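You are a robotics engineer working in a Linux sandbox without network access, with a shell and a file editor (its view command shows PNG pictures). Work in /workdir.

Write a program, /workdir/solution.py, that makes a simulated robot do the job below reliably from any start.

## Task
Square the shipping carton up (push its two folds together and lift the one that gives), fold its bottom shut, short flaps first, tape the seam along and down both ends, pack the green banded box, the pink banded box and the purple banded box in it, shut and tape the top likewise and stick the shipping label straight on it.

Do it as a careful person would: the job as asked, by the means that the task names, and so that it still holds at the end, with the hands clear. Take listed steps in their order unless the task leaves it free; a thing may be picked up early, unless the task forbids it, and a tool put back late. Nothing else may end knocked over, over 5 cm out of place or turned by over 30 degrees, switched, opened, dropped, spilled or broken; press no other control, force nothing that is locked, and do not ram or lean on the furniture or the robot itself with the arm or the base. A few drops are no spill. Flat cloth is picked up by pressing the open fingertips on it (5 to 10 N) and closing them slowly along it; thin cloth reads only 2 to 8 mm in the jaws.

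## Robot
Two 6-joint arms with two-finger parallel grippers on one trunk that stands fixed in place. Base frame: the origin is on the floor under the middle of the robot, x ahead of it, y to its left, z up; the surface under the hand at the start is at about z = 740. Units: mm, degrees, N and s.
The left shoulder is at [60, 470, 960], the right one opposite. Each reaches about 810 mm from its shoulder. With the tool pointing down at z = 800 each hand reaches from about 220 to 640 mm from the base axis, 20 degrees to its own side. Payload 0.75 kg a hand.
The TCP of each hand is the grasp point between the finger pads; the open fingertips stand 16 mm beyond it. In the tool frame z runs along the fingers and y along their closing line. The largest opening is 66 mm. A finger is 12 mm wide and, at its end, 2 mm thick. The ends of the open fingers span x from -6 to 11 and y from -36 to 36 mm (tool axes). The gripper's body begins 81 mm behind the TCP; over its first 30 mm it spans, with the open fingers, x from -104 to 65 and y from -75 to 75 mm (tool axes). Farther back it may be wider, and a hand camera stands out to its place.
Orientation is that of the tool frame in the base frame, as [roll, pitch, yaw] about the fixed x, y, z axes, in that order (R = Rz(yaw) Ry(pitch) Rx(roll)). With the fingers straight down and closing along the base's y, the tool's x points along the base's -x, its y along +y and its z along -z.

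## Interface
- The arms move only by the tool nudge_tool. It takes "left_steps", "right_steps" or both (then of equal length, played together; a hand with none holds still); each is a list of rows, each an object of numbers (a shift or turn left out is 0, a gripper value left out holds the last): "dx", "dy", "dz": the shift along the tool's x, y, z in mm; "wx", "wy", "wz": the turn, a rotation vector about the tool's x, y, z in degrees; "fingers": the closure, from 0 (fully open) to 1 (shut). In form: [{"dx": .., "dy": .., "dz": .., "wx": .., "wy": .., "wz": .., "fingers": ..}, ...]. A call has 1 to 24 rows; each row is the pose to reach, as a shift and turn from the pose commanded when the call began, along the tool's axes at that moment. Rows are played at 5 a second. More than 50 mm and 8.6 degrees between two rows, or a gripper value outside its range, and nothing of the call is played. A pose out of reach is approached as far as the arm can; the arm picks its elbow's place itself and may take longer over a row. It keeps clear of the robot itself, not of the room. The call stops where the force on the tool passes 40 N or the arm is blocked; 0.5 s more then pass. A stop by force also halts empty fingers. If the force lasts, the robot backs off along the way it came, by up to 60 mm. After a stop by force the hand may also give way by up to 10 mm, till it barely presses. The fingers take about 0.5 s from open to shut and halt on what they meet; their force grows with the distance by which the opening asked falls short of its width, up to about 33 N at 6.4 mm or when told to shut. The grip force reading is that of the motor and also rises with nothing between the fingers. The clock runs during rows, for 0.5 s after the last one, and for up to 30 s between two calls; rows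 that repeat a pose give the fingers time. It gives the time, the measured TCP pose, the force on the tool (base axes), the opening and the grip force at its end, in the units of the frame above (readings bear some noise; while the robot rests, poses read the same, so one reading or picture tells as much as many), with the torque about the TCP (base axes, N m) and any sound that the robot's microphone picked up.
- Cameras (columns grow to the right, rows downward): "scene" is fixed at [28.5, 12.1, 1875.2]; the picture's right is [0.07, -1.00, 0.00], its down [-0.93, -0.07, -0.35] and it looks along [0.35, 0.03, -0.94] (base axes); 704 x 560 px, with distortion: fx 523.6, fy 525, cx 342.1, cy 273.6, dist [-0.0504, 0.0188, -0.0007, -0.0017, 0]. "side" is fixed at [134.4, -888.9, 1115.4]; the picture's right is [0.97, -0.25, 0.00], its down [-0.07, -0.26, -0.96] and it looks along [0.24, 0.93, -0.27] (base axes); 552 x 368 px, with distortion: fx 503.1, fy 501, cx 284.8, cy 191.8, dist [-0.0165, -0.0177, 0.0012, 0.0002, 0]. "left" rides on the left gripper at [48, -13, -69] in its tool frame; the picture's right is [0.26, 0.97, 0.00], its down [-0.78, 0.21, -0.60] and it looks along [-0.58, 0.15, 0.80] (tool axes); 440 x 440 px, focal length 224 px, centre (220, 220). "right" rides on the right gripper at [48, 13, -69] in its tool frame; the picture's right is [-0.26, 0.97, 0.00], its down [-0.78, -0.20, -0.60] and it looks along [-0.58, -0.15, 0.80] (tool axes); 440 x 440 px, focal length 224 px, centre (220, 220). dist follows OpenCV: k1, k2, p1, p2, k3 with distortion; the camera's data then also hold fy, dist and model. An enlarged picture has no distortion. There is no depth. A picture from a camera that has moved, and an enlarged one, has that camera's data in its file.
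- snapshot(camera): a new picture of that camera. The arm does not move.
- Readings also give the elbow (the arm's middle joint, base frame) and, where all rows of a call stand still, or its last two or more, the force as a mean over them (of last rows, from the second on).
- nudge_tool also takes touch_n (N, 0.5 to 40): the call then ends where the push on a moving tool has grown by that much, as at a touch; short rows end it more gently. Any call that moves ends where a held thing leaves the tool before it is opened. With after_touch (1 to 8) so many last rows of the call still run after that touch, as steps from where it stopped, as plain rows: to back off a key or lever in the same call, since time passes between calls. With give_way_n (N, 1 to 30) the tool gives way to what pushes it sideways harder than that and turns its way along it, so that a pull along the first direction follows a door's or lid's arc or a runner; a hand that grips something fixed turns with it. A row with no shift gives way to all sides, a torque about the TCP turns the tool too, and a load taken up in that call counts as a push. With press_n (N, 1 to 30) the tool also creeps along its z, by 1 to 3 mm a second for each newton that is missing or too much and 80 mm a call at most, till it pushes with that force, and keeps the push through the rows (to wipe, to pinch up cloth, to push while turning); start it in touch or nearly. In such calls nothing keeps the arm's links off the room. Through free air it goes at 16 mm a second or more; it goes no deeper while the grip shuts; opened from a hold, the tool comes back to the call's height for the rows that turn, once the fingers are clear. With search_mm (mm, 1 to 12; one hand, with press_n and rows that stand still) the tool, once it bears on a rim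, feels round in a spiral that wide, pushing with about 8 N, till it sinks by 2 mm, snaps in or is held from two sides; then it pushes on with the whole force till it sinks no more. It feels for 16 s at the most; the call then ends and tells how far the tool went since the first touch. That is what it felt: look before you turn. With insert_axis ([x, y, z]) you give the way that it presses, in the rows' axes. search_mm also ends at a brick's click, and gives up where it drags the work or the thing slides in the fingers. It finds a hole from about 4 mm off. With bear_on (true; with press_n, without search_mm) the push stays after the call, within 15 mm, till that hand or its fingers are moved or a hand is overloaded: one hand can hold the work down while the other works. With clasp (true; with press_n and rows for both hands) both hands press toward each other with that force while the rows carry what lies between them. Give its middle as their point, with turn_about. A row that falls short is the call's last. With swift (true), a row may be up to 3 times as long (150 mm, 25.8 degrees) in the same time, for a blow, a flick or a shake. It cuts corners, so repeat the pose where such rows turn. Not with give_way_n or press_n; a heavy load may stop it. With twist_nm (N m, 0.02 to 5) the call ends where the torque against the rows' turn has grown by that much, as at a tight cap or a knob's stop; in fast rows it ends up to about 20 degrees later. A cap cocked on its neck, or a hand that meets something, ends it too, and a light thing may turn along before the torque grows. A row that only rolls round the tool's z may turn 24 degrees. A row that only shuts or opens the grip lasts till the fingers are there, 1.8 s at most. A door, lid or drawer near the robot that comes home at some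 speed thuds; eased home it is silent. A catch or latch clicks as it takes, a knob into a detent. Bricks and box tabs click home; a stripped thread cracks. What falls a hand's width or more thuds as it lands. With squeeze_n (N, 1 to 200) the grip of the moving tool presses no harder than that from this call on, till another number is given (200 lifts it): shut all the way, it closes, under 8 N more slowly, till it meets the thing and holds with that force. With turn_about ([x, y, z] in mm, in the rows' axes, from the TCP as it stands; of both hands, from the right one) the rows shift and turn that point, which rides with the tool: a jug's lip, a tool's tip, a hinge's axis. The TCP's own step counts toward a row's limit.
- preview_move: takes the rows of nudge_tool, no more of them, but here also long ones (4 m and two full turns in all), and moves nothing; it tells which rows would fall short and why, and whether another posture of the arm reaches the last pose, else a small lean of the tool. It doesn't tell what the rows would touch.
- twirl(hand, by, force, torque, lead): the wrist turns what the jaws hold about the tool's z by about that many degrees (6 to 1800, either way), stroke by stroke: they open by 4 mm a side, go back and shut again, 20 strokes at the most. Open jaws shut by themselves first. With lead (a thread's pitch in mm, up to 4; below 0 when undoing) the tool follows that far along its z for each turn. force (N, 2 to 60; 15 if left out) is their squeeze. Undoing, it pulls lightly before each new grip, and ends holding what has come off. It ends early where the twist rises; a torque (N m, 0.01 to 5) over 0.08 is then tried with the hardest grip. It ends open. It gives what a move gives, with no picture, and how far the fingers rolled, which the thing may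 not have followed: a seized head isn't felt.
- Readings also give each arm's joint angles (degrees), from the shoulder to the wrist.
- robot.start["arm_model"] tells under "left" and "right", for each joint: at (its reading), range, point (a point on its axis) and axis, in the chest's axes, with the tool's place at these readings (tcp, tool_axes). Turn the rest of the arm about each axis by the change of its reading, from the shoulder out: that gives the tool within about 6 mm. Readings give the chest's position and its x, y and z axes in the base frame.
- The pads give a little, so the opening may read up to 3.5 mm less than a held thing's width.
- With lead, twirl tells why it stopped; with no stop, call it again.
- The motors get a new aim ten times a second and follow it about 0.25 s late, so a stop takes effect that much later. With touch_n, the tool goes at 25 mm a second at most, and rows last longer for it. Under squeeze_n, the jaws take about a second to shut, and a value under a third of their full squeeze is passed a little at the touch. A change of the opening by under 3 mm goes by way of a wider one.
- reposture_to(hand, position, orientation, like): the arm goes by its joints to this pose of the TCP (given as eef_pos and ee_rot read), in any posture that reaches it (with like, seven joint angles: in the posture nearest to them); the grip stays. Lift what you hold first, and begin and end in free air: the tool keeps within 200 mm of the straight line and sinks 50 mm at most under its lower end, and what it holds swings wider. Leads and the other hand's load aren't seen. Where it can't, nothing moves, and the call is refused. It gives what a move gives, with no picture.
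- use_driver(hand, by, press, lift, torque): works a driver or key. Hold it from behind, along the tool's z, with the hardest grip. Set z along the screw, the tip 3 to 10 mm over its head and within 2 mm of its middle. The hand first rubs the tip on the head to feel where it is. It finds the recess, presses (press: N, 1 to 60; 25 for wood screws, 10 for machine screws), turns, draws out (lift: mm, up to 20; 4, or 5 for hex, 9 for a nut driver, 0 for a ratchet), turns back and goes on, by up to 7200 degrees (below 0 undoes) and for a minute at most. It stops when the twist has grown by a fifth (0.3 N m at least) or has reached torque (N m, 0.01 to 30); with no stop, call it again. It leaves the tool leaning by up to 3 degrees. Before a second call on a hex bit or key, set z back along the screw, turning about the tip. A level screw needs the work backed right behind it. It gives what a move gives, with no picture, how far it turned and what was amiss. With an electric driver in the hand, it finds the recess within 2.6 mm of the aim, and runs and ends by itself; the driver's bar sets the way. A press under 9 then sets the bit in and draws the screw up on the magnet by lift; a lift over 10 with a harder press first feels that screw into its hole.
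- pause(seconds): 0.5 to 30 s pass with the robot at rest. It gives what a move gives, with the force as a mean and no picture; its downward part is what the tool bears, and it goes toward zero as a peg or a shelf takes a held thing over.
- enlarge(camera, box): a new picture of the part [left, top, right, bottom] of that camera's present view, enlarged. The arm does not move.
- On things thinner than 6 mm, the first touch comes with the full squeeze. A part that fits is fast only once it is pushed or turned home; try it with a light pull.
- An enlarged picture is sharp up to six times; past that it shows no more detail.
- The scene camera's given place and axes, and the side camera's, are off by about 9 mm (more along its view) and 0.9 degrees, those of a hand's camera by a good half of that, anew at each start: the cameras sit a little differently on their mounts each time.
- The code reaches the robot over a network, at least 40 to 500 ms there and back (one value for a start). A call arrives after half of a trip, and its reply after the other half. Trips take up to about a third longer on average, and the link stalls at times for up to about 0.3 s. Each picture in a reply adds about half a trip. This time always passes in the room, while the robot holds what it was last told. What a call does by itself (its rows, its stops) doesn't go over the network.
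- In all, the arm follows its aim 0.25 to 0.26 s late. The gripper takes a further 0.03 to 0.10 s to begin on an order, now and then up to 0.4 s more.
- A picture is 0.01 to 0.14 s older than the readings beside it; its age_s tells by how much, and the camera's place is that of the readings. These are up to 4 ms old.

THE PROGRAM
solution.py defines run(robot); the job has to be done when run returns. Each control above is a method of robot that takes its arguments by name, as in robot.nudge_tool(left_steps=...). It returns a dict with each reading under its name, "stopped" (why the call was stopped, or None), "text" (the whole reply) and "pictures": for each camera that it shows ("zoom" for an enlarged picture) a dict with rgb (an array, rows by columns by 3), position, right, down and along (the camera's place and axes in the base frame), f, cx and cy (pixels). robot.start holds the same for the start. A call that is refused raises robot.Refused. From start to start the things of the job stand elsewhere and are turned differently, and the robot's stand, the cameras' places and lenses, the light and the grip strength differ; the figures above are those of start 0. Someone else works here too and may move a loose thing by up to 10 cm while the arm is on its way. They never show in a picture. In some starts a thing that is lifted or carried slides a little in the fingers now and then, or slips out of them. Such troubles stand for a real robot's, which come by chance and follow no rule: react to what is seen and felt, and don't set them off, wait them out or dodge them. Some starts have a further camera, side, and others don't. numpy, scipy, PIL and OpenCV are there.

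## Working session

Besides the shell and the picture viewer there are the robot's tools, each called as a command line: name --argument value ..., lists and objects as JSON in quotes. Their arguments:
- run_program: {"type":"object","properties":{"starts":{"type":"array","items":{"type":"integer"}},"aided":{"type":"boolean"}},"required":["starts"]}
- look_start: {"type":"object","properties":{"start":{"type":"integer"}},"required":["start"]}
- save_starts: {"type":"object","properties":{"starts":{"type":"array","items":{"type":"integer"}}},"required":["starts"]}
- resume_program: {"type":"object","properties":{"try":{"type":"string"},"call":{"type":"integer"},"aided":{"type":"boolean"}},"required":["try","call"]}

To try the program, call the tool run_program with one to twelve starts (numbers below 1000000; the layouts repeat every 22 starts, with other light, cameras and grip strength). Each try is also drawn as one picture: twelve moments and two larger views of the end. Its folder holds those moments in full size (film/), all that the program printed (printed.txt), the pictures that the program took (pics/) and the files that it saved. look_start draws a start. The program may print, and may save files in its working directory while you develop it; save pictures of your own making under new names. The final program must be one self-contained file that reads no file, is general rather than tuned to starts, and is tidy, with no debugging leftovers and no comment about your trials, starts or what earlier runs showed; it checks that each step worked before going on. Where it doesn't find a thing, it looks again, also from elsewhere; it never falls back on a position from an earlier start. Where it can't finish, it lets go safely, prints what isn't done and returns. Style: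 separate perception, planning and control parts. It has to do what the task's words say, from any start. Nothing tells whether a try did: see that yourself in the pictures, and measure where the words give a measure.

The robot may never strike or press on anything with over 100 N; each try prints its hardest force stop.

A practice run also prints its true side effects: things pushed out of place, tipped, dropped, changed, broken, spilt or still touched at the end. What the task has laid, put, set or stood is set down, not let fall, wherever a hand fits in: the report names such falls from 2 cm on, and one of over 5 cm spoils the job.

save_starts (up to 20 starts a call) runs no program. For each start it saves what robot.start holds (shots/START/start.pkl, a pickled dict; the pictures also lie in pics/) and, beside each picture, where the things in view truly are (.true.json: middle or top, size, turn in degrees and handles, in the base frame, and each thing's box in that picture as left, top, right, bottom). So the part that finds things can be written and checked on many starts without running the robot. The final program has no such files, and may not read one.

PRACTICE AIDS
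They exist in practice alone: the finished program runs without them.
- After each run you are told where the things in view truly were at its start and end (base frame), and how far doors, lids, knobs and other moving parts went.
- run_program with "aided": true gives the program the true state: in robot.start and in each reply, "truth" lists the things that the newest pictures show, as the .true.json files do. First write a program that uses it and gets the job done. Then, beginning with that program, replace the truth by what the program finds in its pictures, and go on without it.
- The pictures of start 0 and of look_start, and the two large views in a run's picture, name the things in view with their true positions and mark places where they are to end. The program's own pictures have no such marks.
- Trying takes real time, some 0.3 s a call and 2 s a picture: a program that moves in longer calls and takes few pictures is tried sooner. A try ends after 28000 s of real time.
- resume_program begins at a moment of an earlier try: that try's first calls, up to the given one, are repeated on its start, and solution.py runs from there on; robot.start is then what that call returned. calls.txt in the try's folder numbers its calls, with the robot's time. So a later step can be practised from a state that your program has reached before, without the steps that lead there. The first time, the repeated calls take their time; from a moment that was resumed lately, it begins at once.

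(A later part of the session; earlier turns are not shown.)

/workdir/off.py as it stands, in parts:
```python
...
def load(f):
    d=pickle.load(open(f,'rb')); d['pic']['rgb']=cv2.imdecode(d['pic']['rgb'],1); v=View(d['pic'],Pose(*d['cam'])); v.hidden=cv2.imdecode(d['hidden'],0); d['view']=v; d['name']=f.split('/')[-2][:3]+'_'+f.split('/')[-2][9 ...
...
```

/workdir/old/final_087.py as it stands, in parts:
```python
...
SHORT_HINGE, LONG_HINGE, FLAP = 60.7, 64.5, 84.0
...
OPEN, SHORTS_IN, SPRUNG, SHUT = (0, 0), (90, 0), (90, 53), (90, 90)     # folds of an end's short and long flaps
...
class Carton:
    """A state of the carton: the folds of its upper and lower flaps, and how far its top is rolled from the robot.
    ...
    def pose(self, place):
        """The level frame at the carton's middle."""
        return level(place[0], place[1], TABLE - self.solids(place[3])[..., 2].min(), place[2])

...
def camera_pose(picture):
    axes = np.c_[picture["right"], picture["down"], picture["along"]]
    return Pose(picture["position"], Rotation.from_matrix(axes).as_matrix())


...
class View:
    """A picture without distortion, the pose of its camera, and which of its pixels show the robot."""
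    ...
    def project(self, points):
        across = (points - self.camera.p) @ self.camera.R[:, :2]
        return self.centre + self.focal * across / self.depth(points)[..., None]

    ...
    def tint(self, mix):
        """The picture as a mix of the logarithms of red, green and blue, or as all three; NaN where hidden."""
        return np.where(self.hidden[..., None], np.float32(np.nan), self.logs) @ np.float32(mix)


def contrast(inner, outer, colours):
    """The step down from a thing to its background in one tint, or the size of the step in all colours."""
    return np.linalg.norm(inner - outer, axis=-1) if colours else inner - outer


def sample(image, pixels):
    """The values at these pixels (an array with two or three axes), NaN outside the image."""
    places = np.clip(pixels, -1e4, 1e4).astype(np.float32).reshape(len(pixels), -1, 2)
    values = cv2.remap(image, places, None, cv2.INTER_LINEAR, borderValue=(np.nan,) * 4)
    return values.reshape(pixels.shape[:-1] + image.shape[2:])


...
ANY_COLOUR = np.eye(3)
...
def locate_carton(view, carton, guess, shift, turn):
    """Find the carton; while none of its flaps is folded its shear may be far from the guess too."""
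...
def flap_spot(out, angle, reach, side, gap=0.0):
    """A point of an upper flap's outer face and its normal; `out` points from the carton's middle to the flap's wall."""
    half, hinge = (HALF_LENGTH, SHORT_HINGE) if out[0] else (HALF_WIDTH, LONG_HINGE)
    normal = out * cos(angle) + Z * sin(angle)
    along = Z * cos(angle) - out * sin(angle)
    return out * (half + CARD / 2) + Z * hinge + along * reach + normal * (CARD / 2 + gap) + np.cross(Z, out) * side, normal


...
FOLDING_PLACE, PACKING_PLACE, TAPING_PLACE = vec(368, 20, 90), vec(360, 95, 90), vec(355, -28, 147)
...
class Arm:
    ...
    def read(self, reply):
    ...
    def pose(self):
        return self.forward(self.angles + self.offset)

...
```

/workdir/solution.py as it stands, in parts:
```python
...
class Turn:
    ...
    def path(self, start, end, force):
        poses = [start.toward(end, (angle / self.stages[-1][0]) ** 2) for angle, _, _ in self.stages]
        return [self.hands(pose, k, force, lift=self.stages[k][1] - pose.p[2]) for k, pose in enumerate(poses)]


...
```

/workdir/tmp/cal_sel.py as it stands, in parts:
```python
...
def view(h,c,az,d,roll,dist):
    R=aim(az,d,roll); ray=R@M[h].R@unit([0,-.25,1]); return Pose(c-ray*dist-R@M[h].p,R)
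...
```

View /workdir/tmp/v.png

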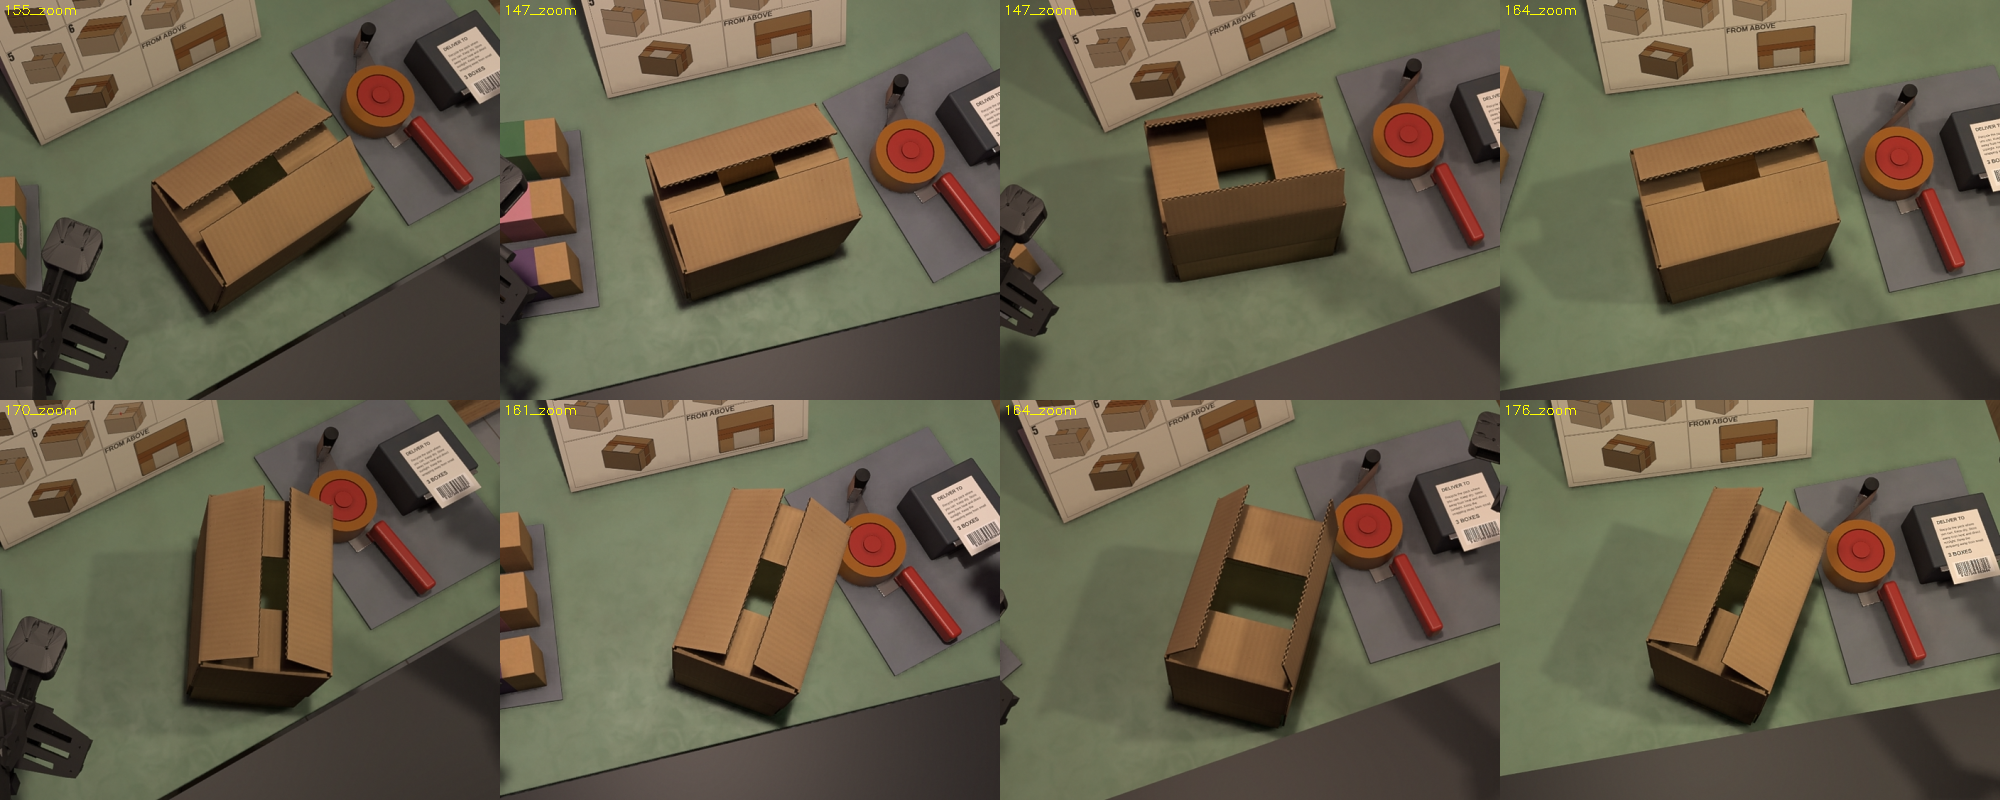

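```bash
cd /workdir; sed -n 105,131p runs/087_start241/calls.txt | tr '\n' ';'; echo; sed -n 105,131p runs/087_start240/calls.txt | tr '\n' ';'; echo; cat runs/087_start241/pics/147_zoom.json; echo; ls runs/087_start241; python3 - <<'P'
import glob,os,time,collections
G=collections.defaultdict(list)
for d in glob.glob('runs/*_start*'):
    k=os.path.basename(d)[:3]
    if k>='070':
        fs=glob.glob(d+'/*')+glob.glob(d+'/pics/*')
        t=[os.path.getmtime(f) for f in fs]
        n=len(open(d+'/calls.txt').readlines()) if os.path.exists(d+'/calls.txt') else 0
        G[k].append((min(t),max(t),n))
for k in sorted(G):
    v=G[k]; print(k,len(v),'calls',max(x[2] for x in v),time.strftime('%H:%M',time.gmtime(min(x[0] for x in v))),time.strftime('%H:%M',time.gmtime(max(x[1] for x in v))), [round((x[1]-x[0])/60) for x in v])
P
grep -n "def scene" -A22 solution.py; sed -n 170,200p solution.py; grep -n "^def flap_spot" -A10 solution.py; grep -n "^FOLDING_PLACE\|^PACKING_PLACE\|^TAPING_PLACE" solution.py; nproc; ls runs/*/view_000.pkl | wc -l
```

```text
105 287.0 s nudge_tool;106 287.4 s enlarge;107 290.1 s nudge_tool;108 291.4 s nudge_tool;109 292.7 s nudge_tool;110 294.1 s nudge_tool;111 299.2 s nudge_tool;112 318.1 s pause;113 321.1 s nudge_tool;114 323.4 s nudge_tool;115 327.6 s nudge_tool;116 328.0 s enlarge;117 328.7 s enlarge;118 331.7 s nudge_tool;119 332.1 s enlarge;120 333.7 s nudge_tool;121 335.1 s nudge_tool;122 336.4 s nudge_tool;123 337.8 s nudge_tool;124 340.3 s nudge_tool;125 346.1 s nudge_tool;126 347.7 s nudge_tool;127 350.0 s nudge_tool;128 351.9 s nudge_tool;129 353.2 s nudge_tool;130 357.4 s nudge_tool;131 357.9 s enlarge;
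105 255.9 s nudge_tool;106 258.3 s nudge_tool;107 258.4 s enlarge;108 262.3 s nudge_tool;109 262.4 s enlarge;110 264.5 s nudge_tool;111 265.5 s nudge_tool;112 266.5 s nudge_tool;113 267.4 s nudge_tool;114 272.3 s nudge_tool;115 290.9 s pause;116 293.4 s nudge_tool;117 295.4 s nudge_tool;118 299.3 s nudge_tool;119 299.3 s enlarge;120 299.5 s enlarge;121 301.8 s nudge_tool;122 301.9 s enlarge;123 303.0 s nudge_tool;124 304.0 s nudge_tool;125 304.9 s nudge_tool;126 307.1 s nudge_tool;127 312.0 s nudge_tool;128 314.0 s nudge_tool;129 315.4 s nudge_tool;130 316.4 s nudge_tool;131 320.2 s nudge_tool;
{"position": [-88.2, 185.3, 2233.5], "right": [-0.3162, -0.9487, 0.0], "down": [-0.8825, 0.2941, -0.3669], "along": [0.3481, -0.116, -0.9302], "f": 1431.8, "cx": 348.5, "cy": 256.6, "age_s": 0.05}
calls.txt
film
film.png
pics
printed.txt
solution.py
070 1 calls 447 00:00 05:30 [29965291]
071 1 calls 373 00:00 05:42 [29965302]
072 8 calls 513 00:00 06:04 [29965323, 29965324, 29965324, 29965322, 29965322, 29965322, 29965323, 29965322]
073 8 calls 687 00:00 06:39 [29965356, 29965355, 29965360, 29965357, 29965356, 29965358, 29965355, 29965355]
074 8 calls 581 00:00 07:10 [29965387, 29965385, 29965386, 29965389, 29965390, 29965386, 29965389, 29965387]
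075 11 calls 558 00:00 07:35 [29965414, 29965414, 29965416, 29965415, 29965416, 29965415, 29965414, 29965416, 29965413, 29965415, 29965415]
076 1 calls 236 00:00 08:09 [29965450]
077 12 calls 638 00:00 08:43 [29965481, 29965481, 29965483, 29965480, 29965481, 29965481, 29965482, 29965481, 29965484, 29965482, 29965483, 29965482]
078 1 calls 0 00:00 12:05 [29965686]
079 1 calls 416 00:00 12:23 [29965704]
080 3 calls 699 00:00 13:24 [29965764, 29965734, 29965761]
081 8 calls 692 00:00 14:20 [29965792, 29965810, 29965810, 29965810, 29965821, 29965808, 29965811, 29965810]
082 12 calls 549 00:00 15:02 [29965862, 29965861, 29965857, 29965861, 29965860, 29965862, 29965862, 29965860, 29965861, 29965860, 29965860, 29965860]
083 4 calls 551 00:00 16:25 [29965944, 29965945, 29965941, 29965942]
084 4 calls 775 00:00 17:44 [29966021, 29966024, 29966022, 29966021]
085 12 calls 734 00:00 18:46 [29966074, 29966068, 29966070, 29966069, 29966071, 29966070, 29966072, 29966048, 29966075, 29966071, 29966087, 29966070]
086 6 calls 284 00:00 19:27 [29966126, 29966126, 29966126, 29966127, 29966125, 29966123]
087 12 calls 566 00:00 20:24 [29966178, 29966176, 29966181, 29966184, 29966178, 29966180, 29966180, 29966175, 29966176, 29966175, 29966177, 29966175]
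1418:    def scene(self, point, radius):
1419-        """The scene camera's enlarged view of what lies within `radius` of a point."""
1420-        middle = self.whole.project(np.array(point, float))
1421-        half = radius * self.whole.focal / self.whole.depth(np.array(point, float))
1422-        size = self.whole.hidden.shape[::-1]
1423-        box = np.r_[np.clip(middle - half, 0, size), np.clip(middle + half, 0, size)]
1424-        picture = self.motion.robot.enlarge(camera="scene", box=[int(v) for v in box])["pictures"]["zoom"]
1425-        view = View(picture, nudged(camera_pose(picture), self.scene_error))
1426-        view.hide(self.arm_solids("left") + self.arm_solids("right"), 4)
1427-        return view
1428-
1429-    def hand(self, hand):
1430-        arm = self.motion.arms[hand]
1431-        view = View(self.motion.robot.snapshot(camera=hand)["pictures"][hand], arm.pose @ self.mounts[hand])
1432-        view.hide(placed(arm.pose, hand_solids(arm.width)[:2]), 8)
1433-        return view
1434-
1435-
1436-# ---------------------------------------------------------------------------
1437-# Control: the steps of the job
1438-# ---------------------------------------------------------------------------
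1439-def named(pair):
1440-    return dict(zip(HANDS, pair))


def joint_margin(q):
    return -180.0 if q is None else min((q - JOINT_LOW).min(), (JOINT_HIGH - q).min())


# ---------------------------------------------------------------------------
# The things of the job, each as a list of convex solids (arrays of corners)
# ---------------------------------------------------------------------------
CARD = 3.5                      # thickness of the carton's board
HALF_LENGTH, HALF_WIDTH = 120.0, 82.5       # inside the walls
SHORT_HINGE, LONG_HINGE, FLAP = 60.7, 64.5, 84.0
LID = LONG_HINGE + CARD / 2     # from the carton's middle to a shut end's outer face
FLAT_SHEAR = 2.0
OPEN, SHORTS_IN, SPRUNG, SHUT = (0, 0), (90, 0), (90, 53), (90, 90)     # folds of an end's short and long flaps
BOARDS = TABLE + 6.0            # the boards on which goods and tools stand
BOX = vec(146.0, 56.0, 108.0)
BAND = 29.0                     # half the width of a box's band
LABEL = vec(114.0, 76.0)
PINCH = 20 - LABEL[0] / 2       # where along the label, from its middle, the fingertips hold it
FEEDER_TOP = 821.0
ROLLER, NOSE = vec(137, -54, 30.5), vec(147, -54, 0)      # of the tape gun, as it lies on its board
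ROLL, ROLLER_RADIUS = vec(33, 6.5, 54), 13.0              # the middle of the roll's upper side
TITLES = {"green": "green banded box", "pink": "pink banded box", "purple": "purple banded box",
          "gun": "tape gun", "label": "label"}


def block(xs, ys, zs):
    return np.array([(x, y, z) for x in xs for y in ys for z in zs], float)


754:def flap_spot(out, angle, reach, side, gap=0.0):
755-    """A point of an upper flap's outer face and its normal; `out` points from the carton's middle to the flap's wall."""
756-    half, hinge = (HALF_LENGTH, SHORT_HINGE) if out[0] else (HALF_WIDTH, LONG_HINGE)
757-    normal = out * cos(angle) + Z * sin(angle)
758-    along = Z * cos(angle) - out * sin(angle)
759-    return out * (half + CARD / 2) + Z * hinge + along * reach + normal * (CARD / 2 + gap) + np.cross(Z, out) * side, normal
760-
761-
762-# -- Squaring
763-FLAT_HEIGHTS = {"left": 10.4, "right": 13.4}            # of the flat carton's upper face, above the table
764-TABLE_FRICTION = 0.4
884:FOLDING_PLACE, PACKING_PLACE, TAPING_PLACE = vec(368, 20, 90), vec(360, 95, 90), vec(355, -28, 147)
2
0ls: cannot access 'runs/*/view_000.pkl': No such file or directory
```

```bash
cd /workdir && cat > tmp/lf.py <<'P'
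import glob,os,sys,json,pickle
os.environ['OMP_NUM_THREADS']='1'; os.environ['OPENBLAS_NUM_THREADS']='1'
exec(open('old/final_087.py').read())
from multiprocessing import Pool
def items(d):
    C=[l.split() for l in open(d+'/calls.txt')]
    C=[(int(c[0]),float(c[1]),c[3]) for c in C if c and c[0].isdigit()]
    P=[p for p in sorted(glob.glob(d+'/pics/*.png'),key=lambda p:int(os.path.basename(p).split('_')[0])) if not os.path.basename(p).startswith('000')]
    pc=[i for i,c in enumerate(C) if c[2] in('enlarge','snapshot')]
    if len(pc)!=len(P): print('mismatch',d,len(pc),len(P)); return []
    out=[]
    for i,c in enumerate(C):
        if c[2]=='pause' and i:
            dt=c[1]-C[i-1][1]
            kind='bottom' if 17.5<dt<21 else 'top' if 9.5<dt<13 else None
            if kind:
                k=[j for j,x in enumerate(pc) if x>i]
                if k: out.append((kind,P[k[0]]))
    return out
def one(it):
    kind,f=it
    pic=json.load(open(f[:-4]+'.json')); pic['rgb']=cv2.imread(f)[...,::-1].copy()
    v=View(pic,camera_pose(pic))
    c=Carton(SPRUNG,OPEN if kind=='bottom' else SHUT)
    g=(*(FOLDING_PLACE if kind=='bottom' else PACKING_PLACE),90)
    s=locate_carton(v,c,g,56,20)
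    return kind,f,s.numbers,s.fitting
if __name__=='__main__':
    its=[x for r in sys.argv[2:] for d in sorted(glob.glob('runs/%s_start*'%r)) for x in items(d)]
    with Pool(2) as p: R=p.map(one,its)
    pickle.dump(R,open(sys.argv[1],'wb'))
    print(len(R)); print([(r[1].split('/')[1][9:],r[0][0],round(r[3],2)) for r in R])
P
time timeout 200 python3 tmp/lf.py tmp/lf1.pkl 087 085 082
```

```text
69
[('232', 'b', np.float64(0.84)), ('232', 't', np.float64(0.81)), ('233', 'b', np.float64(0.54)), ('233', 't', np.float64(0.71)), ('234', 'b', np.float64(0.68)), ('234', 't', np.float64(0.88)), ('235', 'b', np.float64(0.65)), ('235', 't', np.float64(0.59)), ('236', 'b', np.float64(0.96)), ('236', 't', np.float64(0.98)), ('237', 'b', np.float64(0.69)), ('237', 't', np.float64(0.64)), ('238', 'b', np.float64(0.84)), ('238', 't', np.float64(0.91)), ('239', 'b', np.float64(0.83)), ('239', 't', np.float64(0.93)), ('240', 'b', np.float64(0.88)), ('240', 't', np.float64(0.98)), ('241', 'b', np.float64(0.88)), ('242', 'b', np.float64(0.79)), ('242', 't', np.float64(0.98)), ('243', 'b', np.float64(0.73)), ('243', 't', np.float64(0.95)), ('220', 'b', np.float64(0.9)), ('220', 't', np.float64(0.96)), ('221', 'b', np.float64(0.54)), ('221', 't', np.float64(0.51)), ('222', 'b', np.float64(0.8)), ('222', 't', np.float64(0.93)), ('223', 'b', np.float64(0.74)), ('224', 'b', np.float64(0.69)), ('224', 't', np.float64(0.67)), ('225', 'b', np.float64(0.73)), ('225', 't', np.float64(0.86)), ('226', 'b', np.float64(0.49)), ('226', 't', np.float64(0.56)), ('227', 'b', np.float64(0.77)), ('227', 't', np.float64(0.84)), ('228', 'b', np.float64(0.51)), ('228', 't', np.float64(0.82)), ('229', 'b', np.float64(0.78)), ('229', 't', np.float64(0.75)), ('230', 'b', np.float64(0.57)), ('230', 't', np.float64(0.85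)), ('231', 'b', np.float64(0.79)), ('231', 't', np.float64(0.97)), ('200', 'b', np.float64(0.85)), ('200', 't', np.float64(0.83)), ('201', 'b', np.float64(0.61)), ('201', 't', np.float64(0.54)), ('202', 'b', np.float64(0.7)), ('202', 't', np.float64(0.64)), ('203', 'b', np.float64(0.71)), ('203', 't', np.float64(0.8)), ('204', 'b', np.float64(0.61)), ('204', 't', np.float64(0.94)), ('205', 'b', np.float64(0.86)), ('206', 'b', np.float64(0.85)), ('206', 't', np.float64(0.96)), ('207', 'b', np.float64(0.74)), ('207', 't', np.float64(0.85)), ('208', 'b', np.float64(0.75)), ('208', 't', np.float64(0.83)), ('209', 'b', np.float64(0.67)), ('209', 't', np.float64(0.57)), ('210', 'b', np.float64(0.78)), ('210', 't', np.float64(0.91)), ('211', 'b', np.float64(0.89)), ('211', 't', np.float64(0.99))]
real	0m4.681s
user	0m7.503s
sys	0m0.285s
```

```bash
cd /workdir && python3 tmp/lf.py tmp/lf1.pkl 087 085 082 084 083 081 080 077 075 074 073 072 | grep -v "^\[" ; cat > tmp/lg.py <<'P'
import json,pickle
exec(open('old/final_087.py').read())
R=pickle.load(open('tmp/lf1.pkl','rb'))
A=np.arange(-10,80,2.0)
def prof(view,pose,out):
    image=view.tint(ANY_COLOUR)
    edges=pose @ np.array([[flap_spot(out,a,FLAP,s)[0] for s in np.linspace(-105,105,36)] for a in A])
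    across=pose.R@Y*2.5
    st=contrast(sample(image,view.project(edges+across)),sample(image,view.project(edges-across)),True)
    return np.nanmedian(st,axis=1)
import warnings; warnings.simplefilter('ignore')
rows=[]
for kind,f,n,fit in R:
    pic=json.load(open(f[:-4]+'.json')); pic['rgb']=cv2.imread(f)[...,::-1].copy()
    v=View(pic,camera_pose(pic)); c=Carton(SPRUNG,OPEN if kind=='bottom' else SHUT)
    rows.append((kind,f,fit,prof(v,c.pose(n),Y),prof(v,c.pose(n),-Y)))
pickle.dump(rows,open('tmp/lg.pkl','wb'))
rows.sort(key=lambda r:r[0])
im=np.full((len(rows)*8,200+2*len(A)*8+20,3),255,np.uint8)
for i,r in enumerate(rows):
    for k in (0,1):
        p=np.clip(np.nan_to_num(r[3+k])/0.8,0,1)
        im[i*8:i*8+8,200+k*(len(A)*8+20):200+k*(len(A)*8+20)+len(A)*8]=np.repeat((p*255).astype(np.uint8),8)[None,:,None]
    cv2.putText(im,'%s %s %.2f'%(r[1].split('/')[1],r[0][0],r[2]),(2,i*8+7),0,.3,(0,0,255) if '241' in r[1].split('/')[1] else (0,0,0))
cv2.imwrite('tmp/v.png',im); print(len(rows))
P
python3 tmp/lg.py
```

```text
mismatch runs/077_start112 113 0
mismatch runs/077_start113 126 0
mismatch runs/077_start114 112 0
mismatch runs/077_start115 115 0
mismatch runs/077_start116 115 0
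mismatch runs/077_start117 117 0
mismatch runs/077_start118 115 0
mismatch runs/077_start119 116 0
mismatch runs/077_start120 126 0
mismatch runs/077_start121 115 0
mismatch runs/077_start122 116 0
mismatch runs/077_start123 113 0
mismatch runs/075_start101 73 0
mismatch runs/075_start102 111 0
mismatch runs/075_start103 115 0
mismatch runs/075_start104 113 0
mismatch runs/075_start105 111 0
mismatch runs/075_start106 117 0
mismatch runs/075_start107 111 0
mismatch runs/075_start108 112 0
mismatch runs/075_start109 111 0
mismatch runs/075_start110 117 0
mismatch runs/075_start111 112 0
mismatch runs/074_start80 131 0
mismatch runs/074_start82 130 0
mismatch runs/074_start84 133 0
mismatch runs/074_start86 134 0
mismatch runs/074_start87 134 0
mismatch runs/074_start88 133 0
mismatch runs/074_start89 137 0
mismatch runs/074_start90 133 0
mismatch runs/073_start59 131 0
mismatch runs/073_start66 137 0
mismatch runs/073_start80 135 0
mismatch runs/073_start81 131 0
mismatch runs/073_start82 146 0
mismatch runs/073_start83 134 0
mismatch runs/073_start84 146 0
mismatch runs/073_start85 131 0
mismatch runs/072_start66 112 0
mismatch runs/072_start73 123 0
mismatch runs/072_start74 115 0
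mismatch runs/072_start75 115 0
mismatch runs/072_start76 117 0
mismatch runs/072_start77 115 0
mismatch runs/072_start78 115 0
mismatch runs/072_start79 115 0
101
101
```

View /workdir/tmp/v.png

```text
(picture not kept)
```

```bash
cd /workdir; cmp solution.py old/final_087.py && echo same; python3 - <<'P'
import pickle,numpy as np
rows=pickle.load(open('tmp/lg.pkl','rb')); A=np.arange(-10,80,2.0)
for lo,hi in((40,70),(36,78)):
    m=(A>=lo)&(A<=hi)
    for k in (3,4):
        v=sorted((round(float(np.nanmax(r[k][m])),3),r[1].split('/')[1],r[0][0]) for r in rows)
        print(lo,hi,k,v[:6])
r=[r for r in rows if '241' in r[1].split('/')[1]][0]
print(np.round(r[3],2)); print(np.round(r[4],2))
P
grep -n "def fold_bottom" -B1 -A8 src/*.py | head -30; grep -n "def confirm_carton" src/*.py; grep -n "def steps" -A16 solution.py; grep -n "SPRUNG\|SHORTS_IN" solution.py
```

```text
same
40 70 3 [(0.066, '087_start241', 'b'), (0.278, '082_start203', 'b'), (0.305, '083_start212', 'b'), (0.32, '087_start235', 'b'), (0.323, '082_start203', 't'), (0.341, '087_start242', 'b')]
40 70 4 [(0.517, '085_start230', 't'), (0.638, '085_start220', 't'), (0.641, '085_start230', 'b'), (0.682, '087_start233', 't'), (0.693, '087_start241', 'b'), (0.7, '085_start224', 'b')]
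36 78 3 [(0.066, '087_start241', 'b'), (0.278, '082_start203', 'b'), (0.305, '083_start212', 'b'), (0.32, '087_start235', 'b'), (0.323, '082_start203', 't'), (0.341, '087_start242', 'b')]
36 78 4 [(0.517, '085_start230', 't'), (0.638, '085_start220', 't'), (0.641, '085_start230', 'b'), (0.682, '087_start233', 't'), (0.693, '087_start241', 'b'), (0.7, '085_start224', 'b')]
[0.03 0.02 0.02 0.02 0.02 0.02 0.01 0.01 0.02 0.03 0.09 0.25 0.67 0.69
 0.09 0.04 0.03 0.04 0.05 0.04 0.04 0.04 0.05 0.04 0.04 0.04 0.06 0.07
 0.05 0.03 0.04 0.04 0.05 0.05 0.04 0.05 0.04 0.04 0.04 0.04 0.04 0.04
 0.04 0.05 0.05]
[0.07 0.05 0.05 0.05 0.05 0.06 0.05 0.06 0.06 0.06 0.03 0.03 0.02 0.02
 0.02 0.01 0.02 0.35 0.45 0.27 1.03 2.51 0.36 0.05 0.14 0.36 0.21 0.2
 0.28 0.66 0.69 0.19 0.08 0.05 0.05 0.07 0.05 0.05 0.04 0.03 0.02 0.04
 0.02 0.03 0.03]
src/f_job.py-364-    # -- Folding
src/f_job.py:365:    def fold_bottom(self):
src/f_job.py-366-        if self.carton.upper != SPRUNG:
src/f_job.py-367-            self.bring(FOLDING_PLACE, 26)
src/f_job.py-368-            self.fold_bottom_shorts()
src/f_job.py-369-            self.bring(FOLDING_PLACE, 30)
src/f_job.py-370-            self.fold_bottom_longs()
src/f_job.py-371-        self.find_carton()
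src/f_job.py-372-
src/f_job.py:373:    def fold_bottom_shorts(self):
src/f_job.py-374-        """Bend the short flaps of the empty carton so far in that they stay level."""
src/f_job.py-375-        motion = self.motion
src/f_job.py-376-        pose = self.close_on(lambda pose: [on_short_flaps(pose, 0, gap=gap) for gap in (75, 32)])
src/f_job.py-377-        motion.together([on_short_flaps(pose, angle, np.interp(angle, (0, 90), (2, 4)))
src/f_job.py-378-                         for angle in np.linspace(0, 151, 11)], step=8, free=False)
src/f_job.py-379-        motion.wait(24)
src/f_job.py-380-        motion.together([on_short_flaps(pose, angle, 1, reach=34) for angle in (120, 100)]
src/f_job.py-381-                        + [on_short_flaps(pose, 70, reach=50), on_short_flaps(pose, 25, gap=30)], step=10, free=False)
--
src/f_job.py-385-
src/f_job.py:386:    def fold_bottom_longs(self):
src/f_job.py-387-        def approach(pose):
src/f_job.py-388-            pair, along = on_long_flaps(pose, 0, gap=30), pose.R @ X
src/f_job.py-389-            return [shifted(pair, along * 150, along * -190), pair]
src/f_job.py-390-        pose = self.close_on(approach)
src/f_job.py-391-        self.motion.together([on_long_flaps(pose, angle, 4.5) for angle in range(0, 91, 15)], step=8, free=False)
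src/f_job.py-392-        self.crease_longs(pose, 18)
src/f_job.py-393-
src/f_job.py-394-    def crease_longs(self, pose, seconds):
src/c_perception.py:186:def confirm_carton(view, carton, place):
1463:    def steps(self):
1464-        return [("gauging the arms", self.calibrate),
1465-                ("finding the boxes, the tape gun and the label", self.take_stock),
1466-                ("squaring the carton up", self.square),
1467-                ("standing it on end", self.stand),
1468-                ("folding the bottom shut", self.fold_bottom),
1469-                ("taping the bottom", self.seal),
1470-                ("turning the carton over", self.turn_over),
1471-                *[("packing the %s banded box" % colour, partial(self.pack, colour)) for colour in SLOTS],
1472-                ("folding the top shut", self.fold_top),
1473-                ("taping the top", self.seal),
1474-                ("sticking the label on", self.label)]
1475-
1476-    def persist(self, step, tries=5):
1477-        """Try a step till it works, letting go after each setback; gives the last setback if it never does."""
1478-        for _ in range(tries):
1479-            try:
184:OPEN, SHORTS_IN, SPRUNG, SHUT = (0, 0), (90, 0), (90, 53), (90, 90)     # folds of an end's short and long flaps
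1787:        if self.carton.upper != SPRUNG:
1804:        self.carton, self.place[3] = Carton(SHORTS_IN, self.carton.lower), 90
1823:        self.carton = Carton(SPRUNG, self.carton.lower)
1827:        if self.carton.upper != SPRUNG:
```

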